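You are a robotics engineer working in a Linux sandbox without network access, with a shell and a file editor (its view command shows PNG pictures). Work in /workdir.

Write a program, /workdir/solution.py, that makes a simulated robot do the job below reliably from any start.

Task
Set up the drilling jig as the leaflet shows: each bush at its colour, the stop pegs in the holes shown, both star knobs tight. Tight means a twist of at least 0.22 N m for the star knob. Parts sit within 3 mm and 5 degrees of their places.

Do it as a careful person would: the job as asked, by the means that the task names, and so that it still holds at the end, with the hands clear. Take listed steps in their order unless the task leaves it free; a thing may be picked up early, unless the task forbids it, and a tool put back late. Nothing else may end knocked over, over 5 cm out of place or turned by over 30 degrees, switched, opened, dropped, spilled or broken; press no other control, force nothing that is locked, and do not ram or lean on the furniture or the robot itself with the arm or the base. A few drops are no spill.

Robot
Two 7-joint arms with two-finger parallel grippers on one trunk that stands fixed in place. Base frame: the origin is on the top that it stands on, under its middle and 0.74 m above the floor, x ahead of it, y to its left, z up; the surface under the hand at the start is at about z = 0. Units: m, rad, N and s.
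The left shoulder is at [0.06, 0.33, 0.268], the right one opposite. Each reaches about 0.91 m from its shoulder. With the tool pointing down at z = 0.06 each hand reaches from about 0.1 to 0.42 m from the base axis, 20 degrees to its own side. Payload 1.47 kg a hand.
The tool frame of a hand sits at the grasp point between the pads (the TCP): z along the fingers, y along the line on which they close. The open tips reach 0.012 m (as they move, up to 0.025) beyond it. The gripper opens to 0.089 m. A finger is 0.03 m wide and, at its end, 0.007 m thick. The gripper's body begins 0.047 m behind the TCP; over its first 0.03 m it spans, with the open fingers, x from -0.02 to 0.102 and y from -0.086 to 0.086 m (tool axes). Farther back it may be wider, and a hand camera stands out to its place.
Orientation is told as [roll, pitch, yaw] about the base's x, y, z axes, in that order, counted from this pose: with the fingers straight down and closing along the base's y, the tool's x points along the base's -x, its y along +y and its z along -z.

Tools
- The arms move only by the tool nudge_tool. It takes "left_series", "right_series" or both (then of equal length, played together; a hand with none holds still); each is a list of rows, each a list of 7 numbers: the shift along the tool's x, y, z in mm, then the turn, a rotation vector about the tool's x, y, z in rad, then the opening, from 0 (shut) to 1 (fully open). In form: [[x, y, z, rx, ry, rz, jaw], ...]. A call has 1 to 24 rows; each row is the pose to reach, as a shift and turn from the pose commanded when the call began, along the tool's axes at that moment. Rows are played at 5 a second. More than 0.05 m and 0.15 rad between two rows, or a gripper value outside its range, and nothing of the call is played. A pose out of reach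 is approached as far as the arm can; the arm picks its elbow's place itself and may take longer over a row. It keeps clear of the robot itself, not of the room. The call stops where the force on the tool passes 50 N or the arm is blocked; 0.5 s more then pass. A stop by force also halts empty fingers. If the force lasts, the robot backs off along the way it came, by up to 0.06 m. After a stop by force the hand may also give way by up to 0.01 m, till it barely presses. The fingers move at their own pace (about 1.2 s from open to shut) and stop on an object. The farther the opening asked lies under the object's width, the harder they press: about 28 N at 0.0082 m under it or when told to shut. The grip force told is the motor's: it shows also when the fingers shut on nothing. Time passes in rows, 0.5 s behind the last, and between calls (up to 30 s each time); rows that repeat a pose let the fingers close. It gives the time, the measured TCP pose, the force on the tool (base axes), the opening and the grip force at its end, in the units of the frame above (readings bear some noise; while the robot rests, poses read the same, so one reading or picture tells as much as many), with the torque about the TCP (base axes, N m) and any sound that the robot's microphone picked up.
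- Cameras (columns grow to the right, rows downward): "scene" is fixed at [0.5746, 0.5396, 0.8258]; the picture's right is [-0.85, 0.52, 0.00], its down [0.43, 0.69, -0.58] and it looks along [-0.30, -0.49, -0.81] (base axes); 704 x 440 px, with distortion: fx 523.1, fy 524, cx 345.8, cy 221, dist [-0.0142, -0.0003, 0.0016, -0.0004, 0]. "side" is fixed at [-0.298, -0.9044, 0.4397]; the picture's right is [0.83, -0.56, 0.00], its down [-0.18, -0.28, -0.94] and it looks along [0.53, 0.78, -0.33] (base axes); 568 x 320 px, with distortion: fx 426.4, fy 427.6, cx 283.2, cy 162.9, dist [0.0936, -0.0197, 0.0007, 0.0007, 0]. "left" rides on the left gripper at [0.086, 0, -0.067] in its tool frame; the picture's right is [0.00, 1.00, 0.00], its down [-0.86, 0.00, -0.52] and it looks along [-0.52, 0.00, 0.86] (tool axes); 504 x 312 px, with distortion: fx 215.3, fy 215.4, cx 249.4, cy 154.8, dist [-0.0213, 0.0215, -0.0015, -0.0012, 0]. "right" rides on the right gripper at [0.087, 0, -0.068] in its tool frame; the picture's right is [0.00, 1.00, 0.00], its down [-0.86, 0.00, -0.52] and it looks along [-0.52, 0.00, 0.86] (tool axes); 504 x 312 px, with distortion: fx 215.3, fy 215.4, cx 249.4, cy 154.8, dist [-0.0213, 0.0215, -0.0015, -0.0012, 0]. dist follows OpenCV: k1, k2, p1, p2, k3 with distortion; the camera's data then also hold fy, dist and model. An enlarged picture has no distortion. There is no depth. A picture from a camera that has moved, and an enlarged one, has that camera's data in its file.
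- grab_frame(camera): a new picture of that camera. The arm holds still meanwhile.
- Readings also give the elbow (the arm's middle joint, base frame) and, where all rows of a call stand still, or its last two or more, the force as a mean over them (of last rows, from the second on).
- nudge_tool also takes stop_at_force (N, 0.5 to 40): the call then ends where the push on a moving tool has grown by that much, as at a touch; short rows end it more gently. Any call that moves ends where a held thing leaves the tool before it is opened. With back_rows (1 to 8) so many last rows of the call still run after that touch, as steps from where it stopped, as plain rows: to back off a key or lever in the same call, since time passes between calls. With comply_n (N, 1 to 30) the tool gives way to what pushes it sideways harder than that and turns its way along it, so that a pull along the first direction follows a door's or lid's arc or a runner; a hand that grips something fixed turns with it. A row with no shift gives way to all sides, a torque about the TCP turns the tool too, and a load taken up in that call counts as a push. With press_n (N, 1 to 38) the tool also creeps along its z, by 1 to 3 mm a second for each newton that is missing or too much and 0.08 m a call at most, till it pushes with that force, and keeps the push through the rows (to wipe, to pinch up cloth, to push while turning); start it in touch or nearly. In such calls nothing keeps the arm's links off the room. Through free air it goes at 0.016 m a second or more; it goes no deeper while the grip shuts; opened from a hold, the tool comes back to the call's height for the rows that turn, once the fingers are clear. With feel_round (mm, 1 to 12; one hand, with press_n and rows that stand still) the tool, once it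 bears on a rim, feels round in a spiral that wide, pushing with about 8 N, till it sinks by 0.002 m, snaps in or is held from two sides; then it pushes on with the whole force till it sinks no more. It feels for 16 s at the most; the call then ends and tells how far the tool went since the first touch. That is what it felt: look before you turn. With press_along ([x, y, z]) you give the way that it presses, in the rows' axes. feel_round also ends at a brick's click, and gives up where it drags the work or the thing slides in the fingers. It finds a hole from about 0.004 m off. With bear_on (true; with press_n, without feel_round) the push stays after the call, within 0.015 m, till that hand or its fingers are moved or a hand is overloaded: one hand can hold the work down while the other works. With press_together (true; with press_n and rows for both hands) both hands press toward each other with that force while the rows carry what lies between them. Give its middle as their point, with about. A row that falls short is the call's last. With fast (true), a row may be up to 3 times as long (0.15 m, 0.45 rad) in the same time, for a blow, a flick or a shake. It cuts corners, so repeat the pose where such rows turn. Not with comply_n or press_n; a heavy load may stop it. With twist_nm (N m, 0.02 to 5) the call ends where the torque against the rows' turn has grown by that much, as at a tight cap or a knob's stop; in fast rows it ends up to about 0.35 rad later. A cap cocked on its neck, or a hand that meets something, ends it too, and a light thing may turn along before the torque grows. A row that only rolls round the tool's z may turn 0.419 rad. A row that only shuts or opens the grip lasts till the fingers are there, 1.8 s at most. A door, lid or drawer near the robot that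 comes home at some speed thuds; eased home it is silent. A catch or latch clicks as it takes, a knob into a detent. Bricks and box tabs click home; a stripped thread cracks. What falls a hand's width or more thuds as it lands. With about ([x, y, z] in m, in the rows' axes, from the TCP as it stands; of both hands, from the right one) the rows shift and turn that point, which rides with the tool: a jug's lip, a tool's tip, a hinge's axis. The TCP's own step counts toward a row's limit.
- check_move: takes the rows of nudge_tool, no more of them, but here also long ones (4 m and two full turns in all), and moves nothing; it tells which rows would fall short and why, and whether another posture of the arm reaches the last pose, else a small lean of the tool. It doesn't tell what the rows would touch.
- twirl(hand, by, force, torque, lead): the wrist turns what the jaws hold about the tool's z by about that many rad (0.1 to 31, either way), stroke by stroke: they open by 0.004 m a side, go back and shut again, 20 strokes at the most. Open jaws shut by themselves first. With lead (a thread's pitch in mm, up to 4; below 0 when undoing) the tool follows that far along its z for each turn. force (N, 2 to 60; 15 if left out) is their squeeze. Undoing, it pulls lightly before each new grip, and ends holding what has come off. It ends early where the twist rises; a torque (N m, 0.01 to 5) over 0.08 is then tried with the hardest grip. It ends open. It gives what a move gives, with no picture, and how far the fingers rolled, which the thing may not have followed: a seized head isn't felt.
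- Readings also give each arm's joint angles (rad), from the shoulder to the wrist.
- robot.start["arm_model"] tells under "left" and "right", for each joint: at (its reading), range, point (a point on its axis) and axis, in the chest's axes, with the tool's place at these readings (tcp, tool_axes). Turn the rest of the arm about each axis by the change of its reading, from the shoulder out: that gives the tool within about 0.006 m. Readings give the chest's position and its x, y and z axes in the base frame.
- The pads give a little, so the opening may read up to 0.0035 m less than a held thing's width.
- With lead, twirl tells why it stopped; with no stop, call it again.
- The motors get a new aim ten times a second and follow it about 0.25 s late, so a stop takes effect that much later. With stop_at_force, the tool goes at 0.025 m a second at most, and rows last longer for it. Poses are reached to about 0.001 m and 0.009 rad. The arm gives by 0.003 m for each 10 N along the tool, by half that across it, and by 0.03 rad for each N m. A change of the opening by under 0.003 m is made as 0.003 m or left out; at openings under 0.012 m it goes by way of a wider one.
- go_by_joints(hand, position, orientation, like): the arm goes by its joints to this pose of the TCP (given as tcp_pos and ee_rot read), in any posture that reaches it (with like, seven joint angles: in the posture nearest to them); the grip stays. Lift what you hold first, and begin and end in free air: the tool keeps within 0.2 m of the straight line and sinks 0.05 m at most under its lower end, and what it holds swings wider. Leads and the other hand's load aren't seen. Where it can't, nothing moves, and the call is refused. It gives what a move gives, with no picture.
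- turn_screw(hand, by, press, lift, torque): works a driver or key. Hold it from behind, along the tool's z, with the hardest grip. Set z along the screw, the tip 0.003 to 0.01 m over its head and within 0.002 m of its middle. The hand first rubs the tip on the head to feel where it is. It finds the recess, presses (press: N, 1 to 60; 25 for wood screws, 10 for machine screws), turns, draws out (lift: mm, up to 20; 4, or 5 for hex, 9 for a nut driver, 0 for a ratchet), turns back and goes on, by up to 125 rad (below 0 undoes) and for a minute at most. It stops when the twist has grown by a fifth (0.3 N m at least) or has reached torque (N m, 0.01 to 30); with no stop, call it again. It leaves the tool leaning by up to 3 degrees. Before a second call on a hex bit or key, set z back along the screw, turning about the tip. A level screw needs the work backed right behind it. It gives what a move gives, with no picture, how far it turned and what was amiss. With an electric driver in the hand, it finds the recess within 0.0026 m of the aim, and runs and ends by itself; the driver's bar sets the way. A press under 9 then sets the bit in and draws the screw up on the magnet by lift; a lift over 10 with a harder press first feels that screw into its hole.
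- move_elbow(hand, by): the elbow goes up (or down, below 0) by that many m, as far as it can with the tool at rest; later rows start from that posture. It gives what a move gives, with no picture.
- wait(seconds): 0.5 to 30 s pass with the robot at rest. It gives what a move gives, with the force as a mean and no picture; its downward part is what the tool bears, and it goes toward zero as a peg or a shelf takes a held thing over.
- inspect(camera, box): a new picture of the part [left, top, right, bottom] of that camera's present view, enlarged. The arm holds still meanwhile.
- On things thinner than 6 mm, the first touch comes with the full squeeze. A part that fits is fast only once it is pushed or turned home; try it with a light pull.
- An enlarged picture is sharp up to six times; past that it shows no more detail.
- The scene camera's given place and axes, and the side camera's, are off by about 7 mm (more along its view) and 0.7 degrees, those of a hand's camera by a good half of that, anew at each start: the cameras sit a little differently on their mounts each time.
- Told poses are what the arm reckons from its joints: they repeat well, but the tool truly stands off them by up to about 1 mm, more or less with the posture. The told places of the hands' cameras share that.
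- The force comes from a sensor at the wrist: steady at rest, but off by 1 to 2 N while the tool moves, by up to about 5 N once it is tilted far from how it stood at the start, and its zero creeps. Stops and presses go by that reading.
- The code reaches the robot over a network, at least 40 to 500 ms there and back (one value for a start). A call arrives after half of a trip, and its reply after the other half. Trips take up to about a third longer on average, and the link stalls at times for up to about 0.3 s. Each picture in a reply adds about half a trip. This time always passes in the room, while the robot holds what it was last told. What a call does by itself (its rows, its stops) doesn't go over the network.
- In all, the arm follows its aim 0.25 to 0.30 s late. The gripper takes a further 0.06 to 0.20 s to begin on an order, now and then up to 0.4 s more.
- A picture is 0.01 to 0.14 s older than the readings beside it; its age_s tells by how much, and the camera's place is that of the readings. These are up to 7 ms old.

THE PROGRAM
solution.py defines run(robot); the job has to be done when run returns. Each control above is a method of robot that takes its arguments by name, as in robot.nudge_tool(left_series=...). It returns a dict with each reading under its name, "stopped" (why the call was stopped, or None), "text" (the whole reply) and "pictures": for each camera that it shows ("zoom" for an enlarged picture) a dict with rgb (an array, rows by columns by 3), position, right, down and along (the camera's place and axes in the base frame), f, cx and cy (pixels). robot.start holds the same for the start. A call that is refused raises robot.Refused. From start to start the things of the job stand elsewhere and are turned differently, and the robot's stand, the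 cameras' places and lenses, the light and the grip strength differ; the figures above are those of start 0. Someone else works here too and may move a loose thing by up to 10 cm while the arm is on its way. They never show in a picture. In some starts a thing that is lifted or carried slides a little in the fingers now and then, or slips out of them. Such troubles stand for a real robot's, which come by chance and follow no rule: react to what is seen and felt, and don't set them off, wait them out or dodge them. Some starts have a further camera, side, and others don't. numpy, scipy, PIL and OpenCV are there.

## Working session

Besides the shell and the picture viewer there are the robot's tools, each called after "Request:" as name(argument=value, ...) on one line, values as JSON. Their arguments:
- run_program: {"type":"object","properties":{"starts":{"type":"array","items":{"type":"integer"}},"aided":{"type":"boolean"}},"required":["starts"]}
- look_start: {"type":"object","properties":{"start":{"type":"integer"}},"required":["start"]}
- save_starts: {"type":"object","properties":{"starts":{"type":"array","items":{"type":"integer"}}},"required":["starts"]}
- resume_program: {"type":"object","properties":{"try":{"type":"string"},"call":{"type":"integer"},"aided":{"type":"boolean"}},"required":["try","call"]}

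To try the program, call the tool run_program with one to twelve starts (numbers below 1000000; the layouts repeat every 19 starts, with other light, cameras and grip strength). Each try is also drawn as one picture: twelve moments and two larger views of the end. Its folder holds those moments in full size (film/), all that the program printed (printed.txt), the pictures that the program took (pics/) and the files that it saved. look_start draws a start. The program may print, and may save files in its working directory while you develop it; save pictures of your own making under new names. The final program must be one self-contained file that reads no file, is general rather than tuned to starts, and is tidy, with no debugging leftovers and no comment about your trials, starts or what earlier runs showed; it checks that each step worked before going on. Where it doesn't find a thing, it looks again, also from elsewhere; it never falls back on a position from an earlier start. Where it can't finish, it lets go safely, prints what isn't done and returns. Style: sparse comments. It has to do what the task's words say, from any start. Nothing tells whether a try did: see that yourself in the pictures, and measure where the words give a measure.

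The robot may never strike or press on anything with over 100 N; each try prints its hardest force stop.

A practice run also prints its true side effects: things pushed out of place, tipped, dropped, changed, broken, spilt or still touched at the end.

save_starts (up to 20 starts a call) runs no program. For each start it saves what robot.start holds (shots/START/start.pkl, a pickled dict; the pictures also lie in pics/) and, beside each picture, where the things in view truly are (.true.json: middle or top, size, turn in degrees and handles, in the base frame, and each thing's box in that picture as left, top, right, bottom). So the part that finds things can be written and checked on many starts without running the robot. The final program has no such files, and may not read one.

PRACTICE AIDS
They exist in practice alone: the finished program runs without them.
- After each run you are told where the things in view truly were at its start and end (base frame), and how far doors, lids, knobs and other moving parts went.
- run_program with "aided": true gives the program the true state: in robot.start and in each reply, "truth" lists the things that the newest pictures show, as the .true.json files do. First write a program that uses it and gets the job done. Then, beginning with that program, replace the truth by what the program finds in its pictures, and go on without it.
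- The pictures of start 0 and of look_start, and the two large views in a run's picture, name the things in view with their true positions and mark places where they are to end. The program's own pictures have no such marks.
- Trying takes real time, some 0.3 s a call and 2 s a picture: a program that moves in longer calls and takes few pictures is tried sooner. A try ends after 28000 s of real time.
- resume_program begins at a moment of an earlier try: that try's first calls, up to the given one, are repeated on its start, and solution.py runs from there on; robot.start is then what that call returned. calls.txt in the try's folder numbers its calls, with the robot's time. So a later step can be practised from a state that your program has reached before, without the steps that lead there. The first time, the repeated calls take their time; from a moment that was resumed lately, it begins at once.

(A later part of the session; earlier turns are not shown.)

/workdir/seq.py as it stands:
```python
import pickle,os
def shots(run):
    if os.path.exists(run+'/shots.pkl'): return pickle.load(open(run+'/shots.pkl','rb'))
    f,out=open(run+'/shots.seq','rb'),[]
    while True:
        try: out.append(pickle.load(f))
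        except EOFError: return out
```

```bash
cd /workdir && cat src/54_fitter.py src/60_job.py; cat exp/trace.py exp/drop.py; cat ev.sh
```

```text
# ---------------------------------------------------------------- putting parts in their seats

PITCH, TIGHT, STROKE = 1.25, 0.4, 2.4
PUSH_FITS = ('peg', *BORES)
SEATED = 2.2 * MM


class Fitter(Hands):
    """Brings a held part to its seat, which is told in the frame of the part that it goes on."""

    def bring(self, arm, base, seat):
        """Takes the part over its seat. Returns the seat as seen from there; None if this grasp won't do."""
        room, thing = self.room, arm.held
        for _ in range(3):
            for _, T, _ in itertools.islice(self.planner.seats(arm, thing, inv(arm.grasp), arm.width, base.T @ seat), 5):
                T = shifted(T, -Z * EARLY.get(thing.kind, 0) * MM)
                at = T @ inv(arm.grasp)
                if room.travel(arm, shifted(at, Z * (ENTRIES[thing.kind] * MM + 0.045))) and arm.reaches([at]):
                    break
            else:
                return None
            if not self.has_slid(arm):
                return self.sighted(arm, base, arm.look(cube(T[:3, 3], 0.045))) @ inv(base.T) @ T
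        return None

    def sighted(self, arm, base, view):
        """The base's pose as this arm's camera has it."""
        T = arm.plate if base is self.room.plate else base.T
        screens = self.room.low([base]) + (arm.held.solids(view.tool @ arm.grasp) if arm.held else [])
        seen, score = fit([view], base.shape, T, (1, 1, 0.3, 0, 0, 0.3), 1.5 * MM, screens)
        log('base', round(score, 2), (seen - T)[:3, 3] * 1e3, round(np.degrees(yaw_of(seen) - yaw_of(T)), 2))
        return seen if score > 0.45 else T

    def push(self, arm, floor, most, zero, step=MM):
        """Goes down, giving way sideways, till the tool is down to floor or pushes with most. Returns its height."""
        for _ in range(50):
            force, height = arm.force - zero, arm.T[2, 3]
            if force[2] > most or height < floor or (arm.held and arm.is_empty):
                break
            if np.abs(force).max() < 1 and height > floor + 3 * MM:
                if not arm.follow([shifted(arm.aim, Z * (floor + MM - arm.aim[2, 3]))], step=2 * MM, stop_at_force=3):
                    continue
                arm.nudge([arm.aim] * 2)
                force = arm.force - zero
            side = 0.25 * MM * force[:2] * (np.linalg.norm(force[:2]) > 0.6)
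            if arm.nudge([shifted(arm.aim, [*side, -step])] * 2)['stopped']:
                break
        return arm.T[2, 3]

    def relax(self, arm):
        arm.nudge([pose(arm.T[:3, 3], arm.aim[:3, :3])] * 2)

    def unload(self, arm, zero):
        """Eases off by the force, for when the robot has moved the commanded pose by itself."""
        for _ in range(5):
            if np.linalg.norm(arm.force - zero) > 2:
                arm.nudge([shifted(arm.aim, 0.45 * MM * (arm.force - zero))] * 2)
        arm.aim = pose(arm.T[:3, 3], arm.aim[:3, :3])

    def insert(self, arm, goal):
        """Lowers the part into its seat and lets go."""
        thing = arm.held
        kind, at, entry = thing.kind, goal @ inv(arm.grasp), ENTRIES[thing.kind] * MM
        level, tight = at[2, 3], kind in PUSH_FITS
        arm.follow([shifted(at, Z * (entry + 0.04))])
        if arm.follow([shifted(at, Z * (entry + 0.003))], step=0.01, stop_at_force=4):
            raise Trouble(f'the {thing.name} met something over its seat')
        arm.nudge([arm.aim] * 2)
        zero = arm.force
        if kind == 'knob':
            self.start_thread(arm, shifted(at, Z * entry), zero)
            return self.screw_down(arm, goal)
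        floor = level + (entry - 6 * MM if tight else -MM)
        allowed = entry - 1.5 * MM if tight else max(EARLY.get(kind, 0) + 1, 2) * MM
        above = self.push(arm, floor, 6, zero) - level
        log('>> probe', kind, (arm.T - at)[:3, 3] * 1e3, 'depth', round((entry - above) * 1e3, 1), 'tool x', at[:2, 0])
        for on_rim in (above > allowed, True):
            if on_rim and not arm.is_empty:
                arm.nudge([arm.aim] * 4, press_n=8, feel_round=3 if tight else 4, press_along=(arm.aim[:3, :3].T @ -Z).tolist())
                above = arm.T[2, 3] - level
                self.unload(arm, zero)
            if above < entry - 1.2 * MM and (tight or above > allowed):
                above = self.push(arm, floor, 22 if tight else 14, zero) - level
            self.relax(arm)
            log('>> in', kind, (arm.T - at)[:3, 3] * 1e3, round(above * 1e3, 1), 'x err', round((arm.T - at)[:2, 3] @ unit(at[:2, 0]) * 1e3, 2), 'y err', round((arm.T - at)[:2, 3] @ unit(at[:2, 1]) * 1e3, 2))
            if above <= allowed and not arm.is_empty:
                return self.let_go(arm, goal)
        raise Trouble(f'the {thing.name} did not find its way in')

    def start_thread(self, arm, at, zero):
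        """Sets the knob on the stud's end, turns it a little and tries with a light pull whether the thread has taken."""
        for x, y in ((0, 0), (1.3, 0), (-1.3, 0), (0, 1.3), (0, -1.3)):
            if arm.follow([at @ pose(np.array([x, y, -3]) * MM)], stop_at_force=6) or arm.is_empty:
                break
            self.push(arm, at[2, 3] - 3 * MM, 4, zero)
            log('>> probe knob', (arm.T - at)[:3, 3] * 1e3, 'x err', round((arm.T - at)[:2, 3] @ unit(at[:2, 0]) * 1e3, 2), 'y err', round((arm.T - at)[:2, 3] @ unit(at[:2, 1]) * 1e3, 2))
            arm.follow([arm.aim @ arm.grasp @ flat_pose(0, 0, 0, -a) @ inv(arm.grasp) for a in np.linspace(0.1, 0.8, 8)],
                       twist_nm=TIGHT)
            self.relax(arm)
            if arm.follow([backed(arm.aim, 0.006)], step=MM, stop_at_force=4) and not arm.is_empty:
                return self.relax(arm)
        raise Trouble('the knob did not take the thread')

    def screw_down(self, arm, goal):
        """Turns the knob down its stud until two tries in a row meet the full twist, and lets go."""
        knob, stops = arm.held, 0
        try:
            for _ in range(8):
                arm.set_gap(0.05)
                back = np.clip(arm.chain.spin * arm.q[6] + STROKE / 2, -3, 3)
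                arm.follow([pose([*goal[:2, 3], arm.aim[2, 3]], tool_down(yaw_of(arm.aim) + np.pi + back))])
                reply = arm.call('twirl', hand=arm.side, by=5 * STROKE, force=20, torque=TIGHT, lead=PITCH)
                arm.aim = arm.T
                log('>> twirl', reply['stopped'], reply.get('fingers rolled'), (arm.T @ arm.grasp - goal)[:3, 3] * 1e3)
                stops = (stops if reply['fingers rolled'] < 0.5 else 0) + 1 if 'torque asked' in reply['text'] else 0
                if stops == 2:
                    knob.tight = True
                    return
                if (arm.T @ arm.grasp)[2, 3] < goal[2, 3] - 4 * MM:
                    break
            raise Trouble('the knob did not become tight')
        finally:
            arm.width = 0.04
            self.let_go(arm, pose(goal[:3, 3], turn(Z * yaw_of(arm.T @ arm.grasp))))

    def tighten(self, knob, goal):
        """Takes hold of a knob that sits on its stud, and screws it down."""
        grip = GRIPS['knob'][0]
        ways = [(cost, arm, T, gap) for arm in self.room.arms for cost, T, gap in self.planner.picks(arm, knob, grip)]
        for _, arm, T, gap in sorted(ways, key=lambda way: way[0])[:6]:
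            if self.room.travel(arm, backed(T @ grip.T, 0.06)) and arm.reaches([T @ grip.T]):
                arm.set_gap(gap)
                knob.T = T
                self.close_on(arm, knob, T @ grip.T, grip.width, gap)
                return self.screw_down(arm, goal)
        raise Trouble('the knob cannot be reached on its stud')

    def press_home(self, thing, goal):
        """Pushes on a part's top with the fingertips. Returns the arm, and how high over its seat the part ends."""
        gap, ways = 0.011 * (thing.kind in ('riser', 'washer')), []
        for lean, arm in itertools.product((0.0, -0.15, 0.15), self.room.arms):
            R = tool_down(0, lean)
            tool = pose(Z * thing.shape.hull[:, 2].max() - R @ [np.sign(lean) * -0.016, 0, tip_reach(gap)], R)
            stands = self.planner.stands(arm, variants(thing.kind, shifted(goal, Z * 2 * MM)), tool, (gap,), thing)
            ways += [(cost + 8 * abs(lean) + sum(between(arm.T, T @ tool)), arm, shifted(T, -Z * 2 * MM) @ tool)
                     for cost, T, _ in itertools.islice(stands, 12 if not lean else 2)]
        for _, arm, at in sorted(ways, key=lambda way: way[0])[:5]:
            high = max(thing.T[2, 3] - goal[2, 3], 0)
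            if self.room.travel(arm, shifted(at, Z * (high + 0.04))) and arm.reaches([at]):
                arm.set_gap(gap)
                zero = arm.force
                arm.follow([shifted(at, Z * (high + 0.003))], step=0.006, stop_at_force=3)
                above = self.push(arm, at[2, 3] - 0.003, 36 if thing.kind in PUSH_FITS else 15, zero, 2 * MM) - at[2, 3]
                log('>> pressed', thing.kind, round(above * 1e3, 1), (arm.T - at)[:3, 3] * 1e3)
                self.relax(arm)
                arm.follow([shifted(arm.aim, Z * hover_for(thing))], step=0.02)
                arm.set_gap(0.05)
                return arm, above
        raise Trouble(f'the {thing.name} cannot be pressed home')

    def cocked(self, view, thing, seat):
        """Fits of a bush or peg that sticks askew in the mouth of its hole."""
        mouth = Z * SHANKS[thing.kind] * MM
        starts = [seat @ pose(mouth, turn(0.15 * np.array([np.cos(a), np.sin(a), 0]))) @ pose(-Z * depth)
                  for a in np.arange(6) * np.pi / 3 for depth in (0.003, 0.007)]
        fits = [fit([view], thing.shape, T, (1.5, 1.5, 3, 6, 6, 0), 3 * MM, self.room.low([thing])) for T in starts]
        return [(T, 0.9 * score) for T, score in fits if np.hypot(*apply(inv(T) @ seat, mouth)[:2]) < 2.5 * MM]

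    def find_in_seat(self, arm, thing, base, goal):
        """Looks whether the part is upright in or over its seat, and brings its pose up to date. Returns its height or None."""
        kind, entry = thing.kind, ENTRIES[thing.kind] * MM
        middle = apply(goal, thing.shape.middle)
        for aside in (None, 0.0, 2.0)[arm is None:]:
            arm = arm if aside is None else self.eyes.come_close(middle, thing.shape.radius, aside)
            if arm is None:
                continue
            view = arm.look(cube(middle + Z * entry / 4, thing.shape.radius + 0.012 + entry / 4))
            seat = self.sighted(arm, base, view) @ inv(base.T) @ goal
            play = 0.5 if thing.shape.radius > 0.05 else 0.15
            slack = (play, play, 3, 2, 2, {'knob': 10, 'riser': 8}.get(kind, 0 if kind in ROUND else 1))
            yaws = {'knob': (0, 0.35, 0.7), 'riser': (0, 0.3, -0.3)}.get(kind, (0,))
            fits = [fit([view], thing.shape, seat @ flat_pose(0, 0, z, yaw), slack, 3 * MM, self.room.low([thing]))
                    for z in np.arange(0, entry + MM, max(0.004, entry / 8)) for yaw in yaws]
            if kind in PUSH_FITS and max(score for _, score in fits) < 0.55:
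                fits += self.cocked(view, thing, seat)
            T, score = max(fits, key=lambda f: f[1] - 3 * abs(f[0][2, 3] - seat[2, 3]))
            log('>> seen', kind, round(score, 2), round(painted(view, thing.shape, T)[0], 2), (T - seat)[:3, 3] * 1e3, round(np.degrees(tilt_of(T)), 1), round(np.degrees(yaw_of(inv(seat) @ T)), 1))
            if score > (0.25 if kind == 'washer' else 0.4) and tilt_of(T) < np.radians(16 if kind in PUSH_FITS else 7):
                thing.T = flat_pose(*T[:2, 3], goal[2, 3] + T[2, 3] - seat[2, 3], yaw_of(T))
                return T[2, 3] - seat[2, 3]
        return None

    def settle(self, arm, thing, base, goal):
        """Sees that a part is in its seat, and presses or screws it home where that is needed."""
        pressed = False
        for _ in range(4):
            height = self.find_in_seat(arm, thing, base, goal)
            if height is None or (thing.kind == 'riser' and abs(wrap(yaw_of(inv(goal) @ thing.T), np.pi / 2)) > 0.06):
                return False
            if thing.kind == 'knob':
                if thing.tight:
                    return height < SEATED
                self.tighten(thing, goal)
                arm = None
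            elif pressed or (abs(height) < SEATED and thing.kind not in PUSH_FITS):
                thing.T[2, 3] = goal[2, 3]
                return True
            else:
                arm, above = self.press_home(thing, goal)
                pressed = abs(above) < SEATED
        return False
# ---------------------------------------------------------------- the job

ATTEMPTS = 14


class Job:
    def __init__(self, robot):
        self.room = Room(robot)
        self.eyes = Eyes(self.room)
        self.hands = Fitter(self.room, self.eyes)
        self.lost_at = self.at_hand = None
        self.left_to_do = ['everything']

    def look_round(self):
        """Finds the jig and the parts and reads the leaflet. Returns the steps: (kind, kind of its base, seat in mm)."""
        room, eyes = self.room, self.eyes
        for arm in room.arms:
            arm.follow([shifted(arm.T, Z * max(0.0, 0.37 - arm.T[2, 3]))])
        for arm in room.arms:
            room.park(arm)
        eyes.find_plate()
        eyes.find_leaflet()
        for arm in room.arms[::-1]:
            eyes.learn_camera(arm)
        eyes.find_leaflet()
        pegs = eyes.read_leaflet()
        eyes.take_stock()
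        log('STOCK', pegs, eyes.missing()); compare(room, room.arms[0].robot.start)
        if not room.all_of('bar'):
            raise Trouble('the guide bar was not found')
        steps = [('fence', 'plate', (32, 0, 5))] + [('riser', 'plate', (*stud, PLATE_TOP)) for stud in STUDS]
        steps += [('bar', 'plate', (10, 0, 48))] + [('washer', 'plate', (*stud, BAR_TOP)) for stud in STUDS]
        steps += [('knob', 'plate', (*stud, BAR_TOP + 2.5)) for stud in STUDS]
        steps += [(colour, 'bar', (*hole, 0.5)) for colour, hole in zip(room.all_of('bar')[0].marks, BUSH_HOLES)]
        return steps + [('peg', 'plate', (*hole, 4)) for hole in pegs]

    def loose(self, kind, goal, failures):
        """A part of this kind that is not in the jig yet."""
        room = self.room
        for afresh in (False, True):
            if afresh:
                room.things = [t for t in room.things if t.fitted or t is room.plate]
            if kind in self.eyes.missing():
                self.eyes.take_stock(self.lost_at)
            things = [t for t in room.all_of(kind) if not t.fitted]
            if things:
                return sorted(things, key=lambda t: np.linalg.norm(t.middle - goal[:3, 3]))[failures // 5 % len(things)]
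        raise Missing(f'a {NAMES[kind]} was not found')

    def holder(self):
        return next((arm for arm in self.room.arms if arm.held), None)

    def advance(self, kind, base, seat, failures):
        """Takes a step as far as it goes in one go. True once the part sits in its place."""
        hands, goal, arm = self.hands, base.T @ seat, self.holder()
        regrip = arm is not None and failures % 3 == 0
        if arm is None:
            thing = self.at_hand
            if thing and np.linalg.norm((thing.T - goal)[:2, 3]) < 0.015 and hands.settle(None, thing, base, goal):
                return True
            if thing and thing.doubtful:
                self.room.things.remove(thing)
                self.lost_at, self.at_hand = thing.middle, None
            self.at_hand = self.loose(kind, goal, failures)
            arm = hands.pick(self.at_hand, goal, 0.25 * max(failures - 1, 0))
            if arm is None:
                return False
        regrip |= arm.grip in SHIFTS[kind]
        if lean_of(arm.grasp) > 1.1 and not regrip:
            arm = hands.hand_over(arm)
        seen = None if regrip else hands.bring(arm, base, seat)
        if seen is None:
            hands.set_down(arm, goal)
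            return False
        hands.insert(arm, seen)
        if not hands.settle(arm, self.at_hand, base, goal):
            self.at_hand.tight = False
            raise Trouble(f'the {NAMES[kind]} does not sit in its place')
        return True

    def recover(self):
        """Draws the hands back. A part that will not come along is let go."""
        for arm in self.room.arms:
            arm.call('wait', seconds=0.7)
            if arm.T[2, 3] < 0.16:
                self.hands.relax(arm)
                up = shifted(arm.aim, Z * 0.075)
                if arm.follow([up], step=0.01, stop_at_force=25) and not (arm.held and arm.is_empty):
                    self.hands.relax(arm)
                    self.drop_hold(arm)
                    arm.set_gap(arm.gap + 0.008)
                    arm.follow([up], step=0.01, stop_at_force=10)
            if arm.held and arm.is_empty:
                self.drop_hold(arm)
        if self.at_hand and not self.holder():
            self.at_hand.doubtful = True

    def drop_hold(self, arm):
        if arm.held:
            arm.held.T, arm.held = arm.T @ arm.grasp, None

    def do(self, kind, base_kind, place):
        base, seat, failures = self.room.all_of(base_kind)[0], pose(np.array(place) * MM), 0
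        self.at_hand = None
        for attempt in range(ATTEMPTS):
            log('STEP', kind, place, attempt)
            try:
                if self.advance(kind, base, seat, failures):
                    self.at_hand.fitted = True
                    return
            except Missing:
                raise
            except Trouble as trouble:
                print(f'Trying again: {trouble}.'); log('TROUBLE', trouble)
                failures += 1
                self.recover()
        raise Trouble(f'the {NAMES[kind]} could not be put in its place')

    def work(self):
        steps = self.look_round()
        for done, step in enumerate(steps):
            self.left_to_do = [NAMES[kind] for kind, _, _ in steps[done:]]
            self.do(*step)
        self.left_to_do = []

    def clear_hands(self):
        arm = self.holder()
        if arm:
            try:
                self.hands.set_down(arm)
            except Trouble:
                if arm.held:
                    self.hands.lower_and_let_go(arm)
        for arm in self.room.arms:
            self.room.park(arm)


def run(robot):
    job = Job(robot)
    for part in (job.work, job.clear_hands):
        try:
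            part()
        except Trouble as trouble:
            print(f'Stopped: {trouble}.'); log('STOPPED', trouble)
    print('Not done: ' + ', '.join(job.left_to_do) if job.left_to_do else 'The jig is set up.')
import pickle, time, re
np.set_printoptions(precision=3, suppress=True, linewidth=220)
LOG = open('log.txt', 'a'); SHOTS = []; T0 = time.time(); NCALL = [0]
def log(*a):
    print(re.sub(r'np.float64\(([^)]*)\)', r'\1', ' '.join(map(str, a))), file=LOG, flush=True)
_call = Arm.call
def call(self, name, **kw):
    t = time.time()
    try:
        r = _call(self, name, **kw)
    except Trouble as e:
        log('   !! refused', name, e); raise
    NCALL[0] += 1
    opts = {k: v for k, v in kw.items() if not k.endswith('series') and k not in ('position', 'orientation', 'like', 'hand', 'camera', 'press_along')}
    head = f'   #{NCALL[0]} {self.side[0]} {name} {time.time() - t:.1f}s'
    if name == 'check_move':
        if 'fall short' in r['text']: log(head, r['text'][17:200])
    elif name not in ('inspect', 'grab_frame'):
        known = ('time_s', 'left_', 'right_', 'chest', 'left joints', 'right joints')
        extra = ' | '.join(l for l in r['text'].split('\n') if not l.startswith(known + ('head pan', 'stops so far'))).replace('; the commanded pose is now the measured one', ' [=meas]').replace("; the commanded pose now lies on the row's line, as far along as the tool got", ' [line]').replace('the force on the tool changed by as much as was asked', 'touch').replace('it sank and bears again, or is held from two sides', 'sank')
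        log(head, f"t={r.get('time_s')}", len(kw.get(self.side + '_series', [])), opts or '', 'p', self.T[:3, 3] * 1e3, 'F', self.force, 'gap %.1f' % (self.gap * 1e3), *(('q', self.q.round(2)) if name == 'go_by_joints' or 'twist_nm' in kw or 'reach' in extra else ()), extra)
    return r
Arm.call = call
_look = Arm.look
def look(self, *a, **k):
    v = _look(self, *a, **k)
    import sys
    f = sys._getframe(1)
    SHOTS.append(dict(tag=f'{f.f_back.f_code.co_name}.{f.f_code.co_name}', call=NCALL[0], hand=self.side, data=dict(rgb=v.rgb, position=v.told[:3, 3], right=v.told[:3, 0], down=v.told[:3, 1], along=v.told[:3, 2], f=v.f[0], fy=v.f[1], cx=v.centre[0], cy=v.centre[1], dist=v.dist),
                      T={self.side: v.tool}, gap={self.side: self.gap}, mount=self.mount.copy(), truth=self.state.get('truth'), hue=self.hue))
    pickle.dump(SHOTS[-1], open('shots.seq', 'ab')); del SHOTS[-1]['data']
    log(f'   #{NCALL[0]} {self.side[0]} picture {len(SHOTS) - 1} {SHOTS[-1]["tag"]} zoom {v.f[0] / 215.3:.1f}')
    return v
Arm.look = look
def save_shots():
    pickle.dump(ERR, open('err.pkl', 'wb')); log('real time', time.time() - T0, 'cpu', time.process_time())

_aimed = Arm.aimed_at
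def aimed_at(self, T, reply):
    if not reply['stopped']: ERR.append((NCALL[0], self.side, (T[:3, 3] - self.aim[:3, 3]) * 1e3, (self.T[:3, 3] - T[:3, 3]) * 1e3, np.degrees(turn_of(self.T[:3, :3] @ T[:3, :3].T))))
    _aimed(self, T, reply)
ERR = []; Arm.aimed_at = aimed_at
def importable():
    import sys, types
    M = types.ModuleType(Arm.__module__); M.__dict__.update(globals()); sys.modules[Arm.__module__] = M
def checkpoint(obj, arms):
    importable()
    keep = [a.robot for a in arms]
    for a in arms: a.robot = None
    pickle.dump(obj, open(f'check_{NCALL[0]}.pkl', 'wb'))
    for a, r in zip(arms, keep): a.robot = r
    log('CHECKPOINT', NCALL[0])

TNAMES = {'pinned fence': ('fence', 18.5), 'riser block': ('riser', 15), 'guide bar': ('bar', 7), 'wide washer': ('washer', 1.25), 'star knob': ('knob', 12.5), 'brass stop peg': ('peg', 16), 'bush holder': ('holder', 11), **{c + ' drill bush': (c, 13.25) for c in BORES}}
def compare(room, start):
    seen = {(t['name'], tuple(t['centre'])): t for tr in [start.get('truth')] + [s['truth'] for s in SHOTS] for t in tr or []}
    for th in room.things:
        c = [(np.linalg.norm(d), d * 1e3, t['tilt']) for t in seen.values() if TNAMES.get(t['name'], (0,))[0] == th.kind for d in [apply(th.T, [0, 0, TNAMES[t['name']][1] * MM]) - t['centre']]]
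        if c:
            b = min(c, key=lambda x: x[0]); log('CMP', 'BAD' if b[0] > 0.003 or abs(b[2] - np.degrees(tilt_of(th.T))) > 5 else 'ok ', th.kind, round(th.score, 2), b[1], b[2], round(np.degrees(tilt_of(th.T))))
    log('CMP leaflet', [(t['centre'], t['yaw']) for t in seen.values() if t['name'] == 'leaflet'])

_run = run
def run(robot):
    try:
        _run(robot)
    finally:
        save_shots()
_bring = Fitter.bring; DROPPED = set(); RNG = []
def bring(self, arm, base, seat):
    room, thing = self.room, arm.held
    if not RNG: RNG.append(np.random.default_rng(int(room.arms[0].lens['rgb'].sum())))
    rng = RNG[0]; key = (thing.kind, tuple(seat[:3, 3]))
    if key not in DROPPED:
        DROPPED.add(key)
        if rng.random() < (0.3 if thing.kind in BORES else 0.5):
            way = ((base.T @ seat)[:3, 3] - arm.T[:3, 3]) * [1, 1, 0]
            for _ in range(5):
                T = shifted(arm.aim, way * rng.uniform(0, 1) - unit(way) * 0.05); T[2, 3] = rng.uniform(0.14, 0.18)
                if room.travel(arm, T) and room.line_is_clear(T, shifted(T, unit(way) * 0.1), room.hand_points(arm), room.solids()):
                    poses = [shifted(arm.aim, unit(way) * d) for d in (0.03, 0.07, 0.1)]
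                    rows = arm.rows(poses); k = arm.side + '_series'
                    for r in rows[k]: r[6] = min(1.0, (arm.width + 0.02) / FULL_GAP)
                    arm.aimed_at(poses[-1], arm.call('nudge_tool', **rows)); arm.opening = 0.0; arm.set_gap(0.0)
                    log('DROPPED', thing.kind, 'from', T[:3, 3] * 1e3, unit(way))
                    raise Trouble('dropped for practice')
    return _bring(self, arm, base, seat)
Fitter.bring = bring
def screw_down(self, arm, goal):
    arm.held.tight = True; arm.width = 0.04
    self.let_go(arm, pose(goal[:3, 3] + Z * 0.008, turn(Z * yaw_of(arm.T @ arm.grasp))))
Fitter.screw_down = screw_down
_settle = Fitter.settle
Fitter.settle = lambda self, arm, thing, base, goal: True if thing.kind == 'knob' and thing.tight else _settle(self, arm, thing, base, goal)
_do = Job.do; ATTEMPTS = 9
def do(self, kind, base_kind, place):
    try:
        _do(self, kind, base_kind, place); log('RESULT ok', kind)
    except Trouble as t:
        log('RESULT FAILED', kind, t)
        if kind in ('riser', 'bar'): raise
        self.clear_hands()
        if isinstance(t, Missing): COUNTS[kind] -= 1
        elif self.at_hand in self.room.things: self.at_hand.fitted = True
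Job.do = do
_note = Eyes.note
def note(self, thing):
    _note(self, thing)
    tr = [(np.round(np.array(t['centre']) * 1e3).tolist(), t['tilt']) for t in SHOTS[-1]['truth'] or [] if TNAMES.get(t['name'], (0,))[0] == thing.kind]
    log('      truth', tr)
Eyes.note = note
#!/bin/bash
# ev.sh run : compact story of a run
awk '/^STOCK/{on=1} on' runs/$1/log.txt | grep -v '^   #\|tried\|^base\|^CMP\|^candidates\|^again\|^hold\|^held\|^marks' | sed 's/ x err.*//; s/ tool x.*//; s/ | .*//' | cut -c1-${2:-150}
```

```bash
cd /workdir && ./ev.sh 022_start169 170 | head -120
```

```text
STOCK [(-42, 80), (-42, -40)] []
STEP fence (32, 0, 5) 0
plans fence 0 
TROUBLE no grip on the fence can be reached
STEP fence (32, 0, 5) 1
FOUND fence 0.75 [490.206 -53.665   9.176] tilt 90 yaw -84
      truth [([484.0, -55.0, 9.0], 90)]
plans fence 4 5.83 l g1.70 lean1.44 gap32 r0.535 tw-0.8
TROUBLE the fingers met something on their way to the fence
STEP fence (32, 0, 5) 2
FOUND fence 0.77 [492.128 -54.352   9.268] tilt 90 yaw -86
      truth [([485.0, -55.0, 9.0], 90)]
plans fence 0 
TROUBLE no grip on the fence can be reached
STEP fence (32, 0, 5) 3
FOUND fence 0.73 [493.001 -53.859  10.057] tilt 90 yaw 95
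      truth [([485.0, -55.0, 9.0], 90)]
plans fence 0 
TROUBLE no grip on the fence can be reached
STEP fence (32, 0, 5) 4
FOUND fence 0.76 [492.761 -54.359   9.198] tilt 90 yaw 93
      truth [([485.0, -55.0, 9.0], 90)]
plans fence 0 
TROUBLE no grip on the fence can be reached
STEP fence (32, 0, 5) 5
FOUND fence 0.77 [492.038 -54.301   9.208] tilt 90 yaw -85
      truth [([485.0, -55.0, 9.0], 90)]
plans fence 0 
TROUBLE no grip on the fence can be reached
STEP fence (32, 0, 5) 6
FOUND fence 0.72 [492.81  -53.911  10.059] tilt 90 yaw 95
      truth [([485.0, -55.0, 9.0], 90)]
plans fence 0 
TROUBLE no grip on the fence can be reached
STEP fence (32, 0, 5) 7
FOUND fence 0.76 [492.528 -54.482   9.295] tilt 90 yaw 94
      truth [([485.0, -55.0, 9.0], 90)]
plans fence 0 
TROUBLE no grip on the fence can be reached
STEP fence (32, 0, 5) 8
FOUND fence 0.78 [492.17  -54.136   9.186] tilt 90 yaw -86
      truth [([485.0, -55.0, 9.0], 90)]
plans fence 0 
TROUBLE no grip on the fence can be reached
RESULT FAILED fence the fence could not be put in its place
STEP riser (10, 100, 18.0) 0
plans riser 24 0.23 l g0.00 lean0.00 gap50 r0.432 tw-1.3
DROPPED riser from [463.498 169.75  162.185] [-0.776  0.63  -0.   ]
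TROUBLE dropped for practice
STEP riser (10, 100, 18.0) 1
FOUND riser 0.84 [487.39 173.45  15.  ] tilt 0 yaw -8
      truth [([487.0, 174.0, 15.0], 180), ([146.0, 160.0, 15.0], 0)]
plans riser 53 0.97 r g0.00 lean0.00 gap50 r0.660 tw2.1
>> probe riser [ 0.088 -0.011 -0.012] depth 55.0
>> in riser [ 0.088 -0.011 -0.012] -0.0
>> seen riser 0.88 0.26 [-0.176  0.144  0.08 ] 1.1 -0.4
RESULT ok riser
STEP riser (10, -100, 18.0) 0
plans riser 10 0.18 r g0.00 lean0.00 gap50 r0.497 tw0.9
   !! refused go_by_joints go_by_joints was refused: it found no way there; nothing moved
>> probe riser [ 0.024 -0.207 -0.107] depth 55.1
>> in riser [-0.176 -0.207 -0.107] -0.1
>> seen riser 0.84 0.49 [-0.142 -0.052  0.242] 0.7 -0.3
RESULT ok riser
STEP bar (10, 0, 48) 0
plans bar 7 0.03 l g0.00 lean0.00 gap52 r0.365 tw-1.3
>> probe bar [ 0.244 -0.422 -0.086] depth 25.1
>> in bar [-0.256 -0.222 -0.086] -0.1
>> seen bar 0.87 0.8 [ 0.055 -0.117 -0.065] 0.2 0.2
RESULT ok bar
STEP washer (10, 100, 62.0) 0
plans washer 6 0.13 l g0.00 lean0.00 gap38 r0.226 tw-0.0
>> probe washer [ 0.145 -0.262  2.01 ] depth 9.0
>> in washer [ 0.145 -0.262  2.11 ] 2.0
>> seen washer 0.67 0.91 [ 0.017  0.067 -0.146] 0.4 0.0
RESULT ok washer
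STEP washer (10, -100, 62.0) 0
plans washer 6 0.13 l g0.00 lean0.00 gap38 r0.243 tw0.1
DROPPED washer from [340.339 119.261 172.331] [ 0.333 -0.943 -0.   ]
TROUBLE dropped for practice
STEP washer (10, -100, 62.0) 1
FOUND holder 0.9 [ 422.919 -154.362   11.   ] tilt 0 yaw 0
      truth [([422.0, -155.0, 11.0], 0)]
FOUND knob 0.78 [144.915  67.21   18.5  ] tilt 0 yaw 46
      truth [([145.0, 67.0, 13.0], 0), ([174.0, -161.0, 13.0], 0)]
FOUND knob 0.89 [ 174.101 -161.132   18.5  ] tilt 0 yaw 45
      truth [([145.0, 67.0, 13.0], 0), ([174.0, -161.0, 13.0], 0)]
FOUND red 0.88 [ 352.314 -150.016   20.2  ] tilt 0 yaw 0
      truth [([352.0, -150.0, 13.0], 0)]
FOUND yellow 0.86 [241.472  19.039  20.2  ] tilt 0 yaw 0
      truth [([242.0, 19.0, 13.0], 0)]
FOUND green 0.92 [ 398.263 -175.054   28.7  ] tilt 0 yaw 0
      truth [([398.0, -175.0, 22.0], 0)]
FOUND blue 0.85 [317.384 -10.536  20.2  ] tilt 0 yaw 0
      truth [([317.0, -10.0, 13.0], 0)]
FOUND peg 0.76 [ 246.74  -243.749   22.95 ] tilt 0 yaw 0
      truth [([246.0, -244.0, 16.0], 0), ([335.0, -249.0, 16.0], 0)]
FOUND peg 0.81 [ 335.725 -249.237   22.95 ] tilt 0 yaw 0
      truth [([246.0, -244.0, 16.0], 0), ([335.0, -249.0, 16.0], 0)]
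RESULT FAILED washer a washer was not found
STEP knob (10, 100, 64.5) 0
plans knob 24 0.01 l g0.00 lean0.00 gap49 r0.276 tw-0.0
DROPPED knob from [173.467  90.988 140.138] [ 0.772  0.636 -0.   ]
TROUBLE dropped for practice
STEP knob (10, 100, 64.5) 1
FOUND knob 0.74 [272.677  98.404  17.878] tilt 90 yaw 104
      truth [([266.0, 97.0, 17.0], 90), ([174.0, -161.0, 13.0], 0)]
plans knob 8 3.90 l g0.12 lean1.57 gap32 r0.313 tw1.1
meeting 0.8 [ 0.251  0.211 -1.049] [ 0.397 -0.326 -0.13 ]
>> probe knob [-0.754 -1.013 -1.585]
RESULT ok knob
STEP knob (10, -100, 64.5) 0
plans knob 165 0.11 l g0.00 lean0.00 gap49 r0.504 tw0.0
DROPPED knob from [268.195 -57.107 170.735] [ 0.673  0.74  -0.   ]
TROUBLE dropped for practice
STEP knob (10, -100, 64.5) 1
FOUND knob 0.75 [230.866  -7.471  18.074] tilt 55 yaw 142
      truth [([365.0, 250.0, 84.0], 0), ([231.0, -13.0, 14.0], 54)]
plans knob 12 3.43 r g1.53 lean0.45 gap49 r0.364 tw0.2
>> set down [0.196 0.077 0.103]
```

```bash
cd /workdir && cat dv.py sheet.py t33.py t35.py; grep -n "STEP fence (32, 0, 5) 1" -A40 runs/022_start169/log.txt | cut -c1-220 | head -70
```

```text
from lib import *
import lib,sys
from seq import shots
from sheet import sheet
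np.set_printoptions(precision=2,suppress=True,legacy='1.25',linewidth=200)
lib.log=lambda *a:None
_C={}
def view_of(run,i):
    if run not in _C: _C.clear(); _C[run]=shots('runs/'+run)
    s=_C[run][i]; v=View(s['data'],s['mount'],s['hue']); v.tool=s['T'][s['hand']]; v.screens=[x.moved(v.tool) for x in finger_solids(s['gap'][s['hand']])]; v.truth=s['truth']; v.hand=s['hand']; v.tag=s['tag']; return v
def overlay(v,shape,T,k=3,screens=(),pad=25):
    p,px,n,d=visible_edges(v,shape,T,screens)
    c=v.project(apply(T,shape.hull)); lo=np.maximum(c.min(0)-pad,0).astype(int); hi=np.minimum(c.max(0)+pad,[v.width,v.height]).astype(int)
    im=cv2.resize(np.ascontiguousarray(v.rgb[lo[1]:hi[1],lo[0]:hi[0]]),None,fx=k,fy=k,interpolation=cv2.INTER_CUBIC)
    im=np.clip(255*(im/255.)**0.6,0,255).astype(np.uint8)
    for q in px: cv2.circle(im,tuple(((q-lo+0.5)*k).astype(int).tolist()),1,(0,255,255),-1)
    return im
import re,types,pickle
TNAMES = {'pinned fence': ('fence', 18.5), 'riser block': ('riser', 15), 'guide bar': ('bar', 7), 'wide washer': ('washer', 1.25), 'star knob': ('knob', 12.5), 'brass stop peg': ('peg', 16), 'bush holder': ('holder', 11), **{c + ' drill bush': (c, 13.25) for c in BORES}}
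def nums(s): return [float(x) for x in re.findall(r'-?\d+\.?\d*(?:e-?\d+)?',s)]
def room_of(run,kinds=('holder','bar')):
    L=open(f'runs/{run}/log.txt').read().split('\n')
    room=Room(types.SimpleNamespace(start=pickle.load(open('shots/8/start.pkl','rb')))); E=Eyes(room)
    n=nums([l for l in L if l.startswith('calibrated')][-1]); room.plate=Thing('plate',flat_pose(n[7]*MM,n[8]*MM,0,np.radians(n[10]))); room.things.append(room.plate)
    for a in room.arms: a.plate=room.plate.T
    n=nums([l for l in L if l.startswith('leaflet')][-1]); room.leaflet=flat_pose(*n[:3],np.radians(n[3]+90))@pose((-.0965,0,0))
    for l in L:
        if l.startswith('STOCK'): break
        if l.startswith('FOUND') and (kinds is None or l.split()[1] in kinds):
            k=l.split()[1]; n=nums(l)
            if n[4]<5: E.note(Thing(k,flat_pose(n[1]*MM,n[2]*MM,n[3]*MM-SHAPES[k].middle[2],np.radians(n[5])),n[0]))
    return room,E
import sys,pickle,cv2,numpy as np
def sheet(ims,out,cols=3,size=(468,290),labels=None):
    o=[]
    for i,im in enumerate(ims):
        im=cv2.resize(np.ascontiguousarray(im),size,interpolation=cv2.INTER_AREA if im.shape[1]>size[0] else cv2.INTER_CUBIC)
        if labels: cv2.putText(im,str(labels[i]),(4,16),0,0.5,(255,255,0),1,cv2.LINE_AA)
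        o.append(im)
    while len(o)%cols: o.append(o[0]*0)
    cv2.imwrite(out,np.vstack([np.hstack(o[i:i+cols]) for i in range(0,len(o),cols)])[...,::-1])
if __name__=='__main__':
    from seq import shots; S=shots(sys.argv[1])
    idx=eval(sys.argv[2]); cols=int(sys.argv[3]) if len(sys.argv)>3 else 3
    w=int(sys.argv[4]) if len(sys.argv)>4 else 468
    sheet([S[i]['data']['rgb'] for i in idx],'tmp/a.png',cols,(w,int(w*312/504)),[f"{i} {S[i]['tag']}" for i in idx]); print(len(S))
from dv import *
import time
room,E=room_of('021_start150',None)
f=Thing('fence',None)
v=view_of('021_start150',34); f=E.identify(v,('fence',),np.array([.49,-.054,.01]),0.028); room.things.append(f)
print(f.T, room.leaflet)
P=Planner(room)
for along in (-66,-60,-50,-40,-25,0,25,40,50,60):
  row=[]
  for roll in (0,0.12,0.24,-0.12,-0.24):
    best=-99
    for flip in (0,np.pi):
      for lean in (0,-0.3,0.3):
       for deep in (5,1):
        g=Grip(0,24,turn(Y*np.pi/2)@turn(Z*np.pi/2)@turn(Z*flip)@turn(X*roll*np.cos(flip))@turn(Y*lean),(0,along,25),deep)
        for T in variants('fence',f.T):
            at=T@g.T
            if at[2,2]<-0.5 and apply(at,finger_points(32))[:,2].min()>0.0007: best=max(best,hand_room(at,0.032,room.solids([f])[1:])*1e3)
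    row.append(best)
  print(along,np.array(row))
from dv import *
import time,collections
G={'fence':(32,0,5),'riser':(10,100,18),'bar':(10,0,48),'washer':(10,100,62),'knob':(10,100,64.5),'peg':(-42,80,4),**dict.fromkeys(BORES,(10,54,48.5))}
rng=np.random.default_rng(int(sys.argv[1])); stat=collections.defaultdict(lambda:[0,0,0.]); t00=time.time()
runs=['021_start%d'%s for s in (133,136,139,140,141,142,143,145,147,150)]
cases=[('peg',2),('peg',1),('blue',2),('blue',1),('blue',0),('knob',0),('knob',1),('knob',2),('riser',0),('riser',1),('washer',1),('fence',0),('fence',1)]
while time.time()-t00<float(sys.argv[2]):
  run=rng.choice(runs); room,E=room_of(run,None); P=Planner(room)
  for kind,st in cases:
    sol=room.solids()[1:]
    while True:
        T=flat_pose(rng.uniform(.1,.6),room.plate.T[1,3]+rng.uniform(-.4,.4),0,rng.uniform(0,6.3))@RESTS[kind][st][0]
        th=Thing(kind,T); pts=np.vstack([s.surface(0.004) for s in th.solids()]); c=clearance(pts,sol)
        if 0<c<0.004 and (T[0,3]<room.leaflet[0,3]+0.02 or abs(T[1,3]-room.leaflet[1,3])>0.21) and min(np.linalg.norm(T[:2,3]-a.base[:2]) for a in room.arms)>0.11: break
    room.things.append(th); goal=room.plate.T@pose(np.array(G[kind])*MM); t=time.time(); pp=P.plans(th,goal,0); dt=time.time()-t
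    s=stat[kind,st]; s[0]+=1; s[1]+=not pp; s[2]=max(s[2],dt)
    if not pp:
        near=[('leaflet',room.card()),('pole',POLE),('base',room.bases),('fix',room.fixtures())]+[(t.kind,t.solids()) for t in room.things[:-1]]
        print('none',run[-3:],kind,st,(th.middle*1e3).round(),round(np.degrees(yaw_of(level_axes(T)))),[(n,round(clearance(pts,x)*1e3)) for n,x in near if clearance(pts,x)<0.025],flush=True)
    room.things.pop()
for k,s in stat.items(): print(k,s[0],'none',s[1],'tmax %.1f'%s[2])
373:STEP fence (32, 0, 5) 1
374-   #167 r go_by_joints 2.4s t=400.8 0  p [465.3 -90.9 264.6] F [-0.2 -1.1  0.6] gap 88.8 q [ 0.45 -0.26  0.01  2.32  0.29  0.74 -0.68] 
375-   #168 r picture 66 glance.overview zoom 1.0
376-candidates fence [(0.63, [489.0, -55.0, 9.0]), (0.31, [396.0, -71.0, 40.0]), (0.25, [461.0, -224.0, 27.0])]
377-   #170 r nudge_tool 1.7s t=406.5 3  p [502.  -35.5 185.7] F [-0.4 -0.6 -0.1] gap 88.8 
378-   #171 r picture 67 pursue.examine zoom 1.4
379-      tried fence 0.61 0.84 [490.92  -53.519   9.772] 90
380-      tried fence 0.55 0.84 [490.938 -53.516   9.833] 90
381-      tried fence 0.53 0.43 [489.635 -51.51   13.273] 178
382-      tried fence 0.53 0.34 [492.471 -49.47   26.439] 3
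383-   #172 r go_by_joints 3.3s t=411.9 0  p [477.6 -34.3 185.4] F [-0.2 -0.8  0.2] gap 88.8 q [ 0.55  0.18  0.07  1.95 -0.01  1.01 -1.54] 
384-   #173 r picture 68 confirmed.examine zoom 1.4
385-      tried fence 0.57 0.6 [490.392 -53.489   9.087] 90
386-      tried fence 0.51 0.64 [490.379 -53.482   9.15 ] 90
387-      tried fence 0.5 0.6 [487.412 -53.009  29.245] 5
388-      tried fence 0.49 0.44 [490.233 -50.162  16.397] 173
389-   #174 r go_by_joints 4.3s t=418.6 0  p [503.7 -74.1 185.8] F [-0.2 -0.8  0.2] gap 88.8 q [0.52 0.18 0.01 1.95 0.   1.01 1.55] 
390-   #175 r picture 69 confirmed.examine zoom 1.4
391-      tried fence 0.66 0.64 [490.745 -54.346   9.107] 90
392-      tried fence 0.58 0.66 [490.739 -54.334   9.088] 90
393-      tried fence 0.55 0.63 [493.711 -54.905  29.685] 6
394-      tried fence 0.55 0.38 [492.59  -58.805  18.471] 172
395-   #176 r go_by_joints 2.9s t=423.1 0  p [418.5 -64.8 216. ] F [-0.2 -0.6  0.3] gap 88.8 q [ 0.53 -0.07  0.11  2.15  0.01  1.05  0.37] 
396-   #177 r picture 70 pursue.examine zoom 1.5
397-      tried fence 0.24 0.22 [402.027 -71.66   41.354] 1
398-      tried fence 0.22 0.24 [392.487 -66.354  17.247] 90
399-      tried fence 0.21 0.23 [399.971 -72.423  33.512] 90
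400-      tried fence 0.21 0.18 [401.549 -74.15   34.676] 179
401-      tried fence 0.21 0.18 [408.997 -72.347  47.575] 0
402-      tried fence 0.18 0.14 [408.995 -74.516  25.875] 178
403-   #178 r go_by_joints 2.6s t=427.6 0  p [ 484.7 -227.   202.7] F [-0.1 -0.6  0.1] gap 88.8 q [ 0.32 -0.08 -0.08  2.21 -0.    1.01  0.38] 
404-   #179 r picture 71 pursue.examine zoom 1.6
405-      tried fence 0.27 0.15 [ 469.382 -206.8     34.768] 179
406-      tried fence 0.27 0.21 [ 464.506 -198.103   35.343] 0
407-      tried fence 0.26 0.33 [ 462.324 -199.212   31.692] 90
408-      tried fence 0.25 0.15 [ 469.439 -202.001   47.035] 1
409-      tried fence 0.23 0.29 [ 462.205 -203.238   31.387] 90
410-      tried fence 0.21 0.26 [ 462.566 -200.179   22.096] 180
411-   #180 r go_by_joints 4.2s t=434.3 0  p [515.2 -90.9 264.9] F [ 0.4 -0.6 -0.1] gap 88.8 q [ 0.28  0.2   0.04  1.71  0.38  1.36 -1.96] 
412-   #181 r picture 72 glance.overview zoom 1.0
413-candidates fence [(0.63, [489.0, -55.0, 9.0]), (0.32, [483.0, -98.0, 12.0]), (0.28, [461.0, -197.0, 40.0])]
```

```bash
cd /workdir && python3 sheet.py runs/022_start169 "[66,67,68,69]" 2 700; grep -n "plans fence 4" -A14 runs/022_start169/log.txt | cut -c1-260; grep "^leaflet\|CMP leaflet" runs/022_start169/log.txt
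```

```text
335
430:plans fence 4 5.83 l g1.70 lean1.44 gap32 r0.535 tw-0.8 | 5.83 r g1.70 lean1.44 gap32 r0.536 tw1.0 | 5.95 r g1.70 lean1.44 gap32 r0.536 tw-2.1
431-   #187 r go_by_joints 3.8s t=449.6 0  p [ 200.3 -330.4  560.1] F [ 0.1 -0.7 -0.1] gap 88.8 q [-0.   -0.7  -0.    1.56  0.    2.27 -0.  ] 
432-   #188 l go_by_joints 2.5s t=452.6 0  p [466.2  -0.6 147.4] F [ 0.  -0.4 -0.2] gap 88.8 q [ 0.67  0.21  0.04  2.05 -0.15  0.8  -0.65] 
433-   #190 l nudge_tool 1.1s t=454.9 2  p [466.7   0.  147.4] F [ 0.  -0.2 -0.1] gap 52.0 
434-   #191 l picture 75 pick.look_again zoom 1.2
435-again fence 0.72 [-0.288 -0.409  0.351] 0.7
436-   #192 l nudge_tool 4.3s t=461.5 13 {'stop_at_force': 5} p [480.6   0.8  35.9] F [-0.3  0.3  0.7] gap 32.0 stopped in row 13 (left hand): touch [line]
437-TROUBLE the fingers met something on their way to the fence
438-   #193 l wait 1.4s t=463.0 0 {'seconds': 0.7} p [480.7   0.6  36.1] F [-0.1  0.1  0.4] gap 32.0 
439-   #194 l nudge_tool 1.2s t=464.4 2  p [480.7   0.6  36.1] F [0.  0.  0.5] gap 32.0 
440-   #195 l nudge_tool 2.8s t=468.4 8 {'stop_at_force': 25} p [481.    0.4 111.5] F [ 0.2 -0.1 -0.1] gap 32.0 
441-   #196 r wait 1.0s t=470.0 0 {'seconds': 0.7} p [ 200.3 -330.3  559.9] F [-0.3 -0.7  0.1] gap 88.8 
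442-STEP fence (32, 0, 5) 2
443-   #197 l go_by_joints 2.0s t=473.0 0  p [199.9 330.3 560.3] F [-0.4 -0.4 -0.3] gap 32.0 q [ 0.01 -0.7  -0.    1.57 -0.    2.27  0.  ] 
444-   #198 r go_by_joints 2.0s t=476.1 0  p [452.6 -77.5 264.9] F [-0.2 -0.9  1. ] gap 88.8 q [ 0.55 -0.3   0.02  2.38  0.    0.66  0.  ] 
leaflet [ 0.614  0.093 -0.005] -91.18855129428309 0.5929686545481199
leaflet [ 0.611  0.098 -0.005] -91.05669693385202 0.5503785811587175
CMP leaflet [([0.609, 0.101, 0.133], -91.0)]
```

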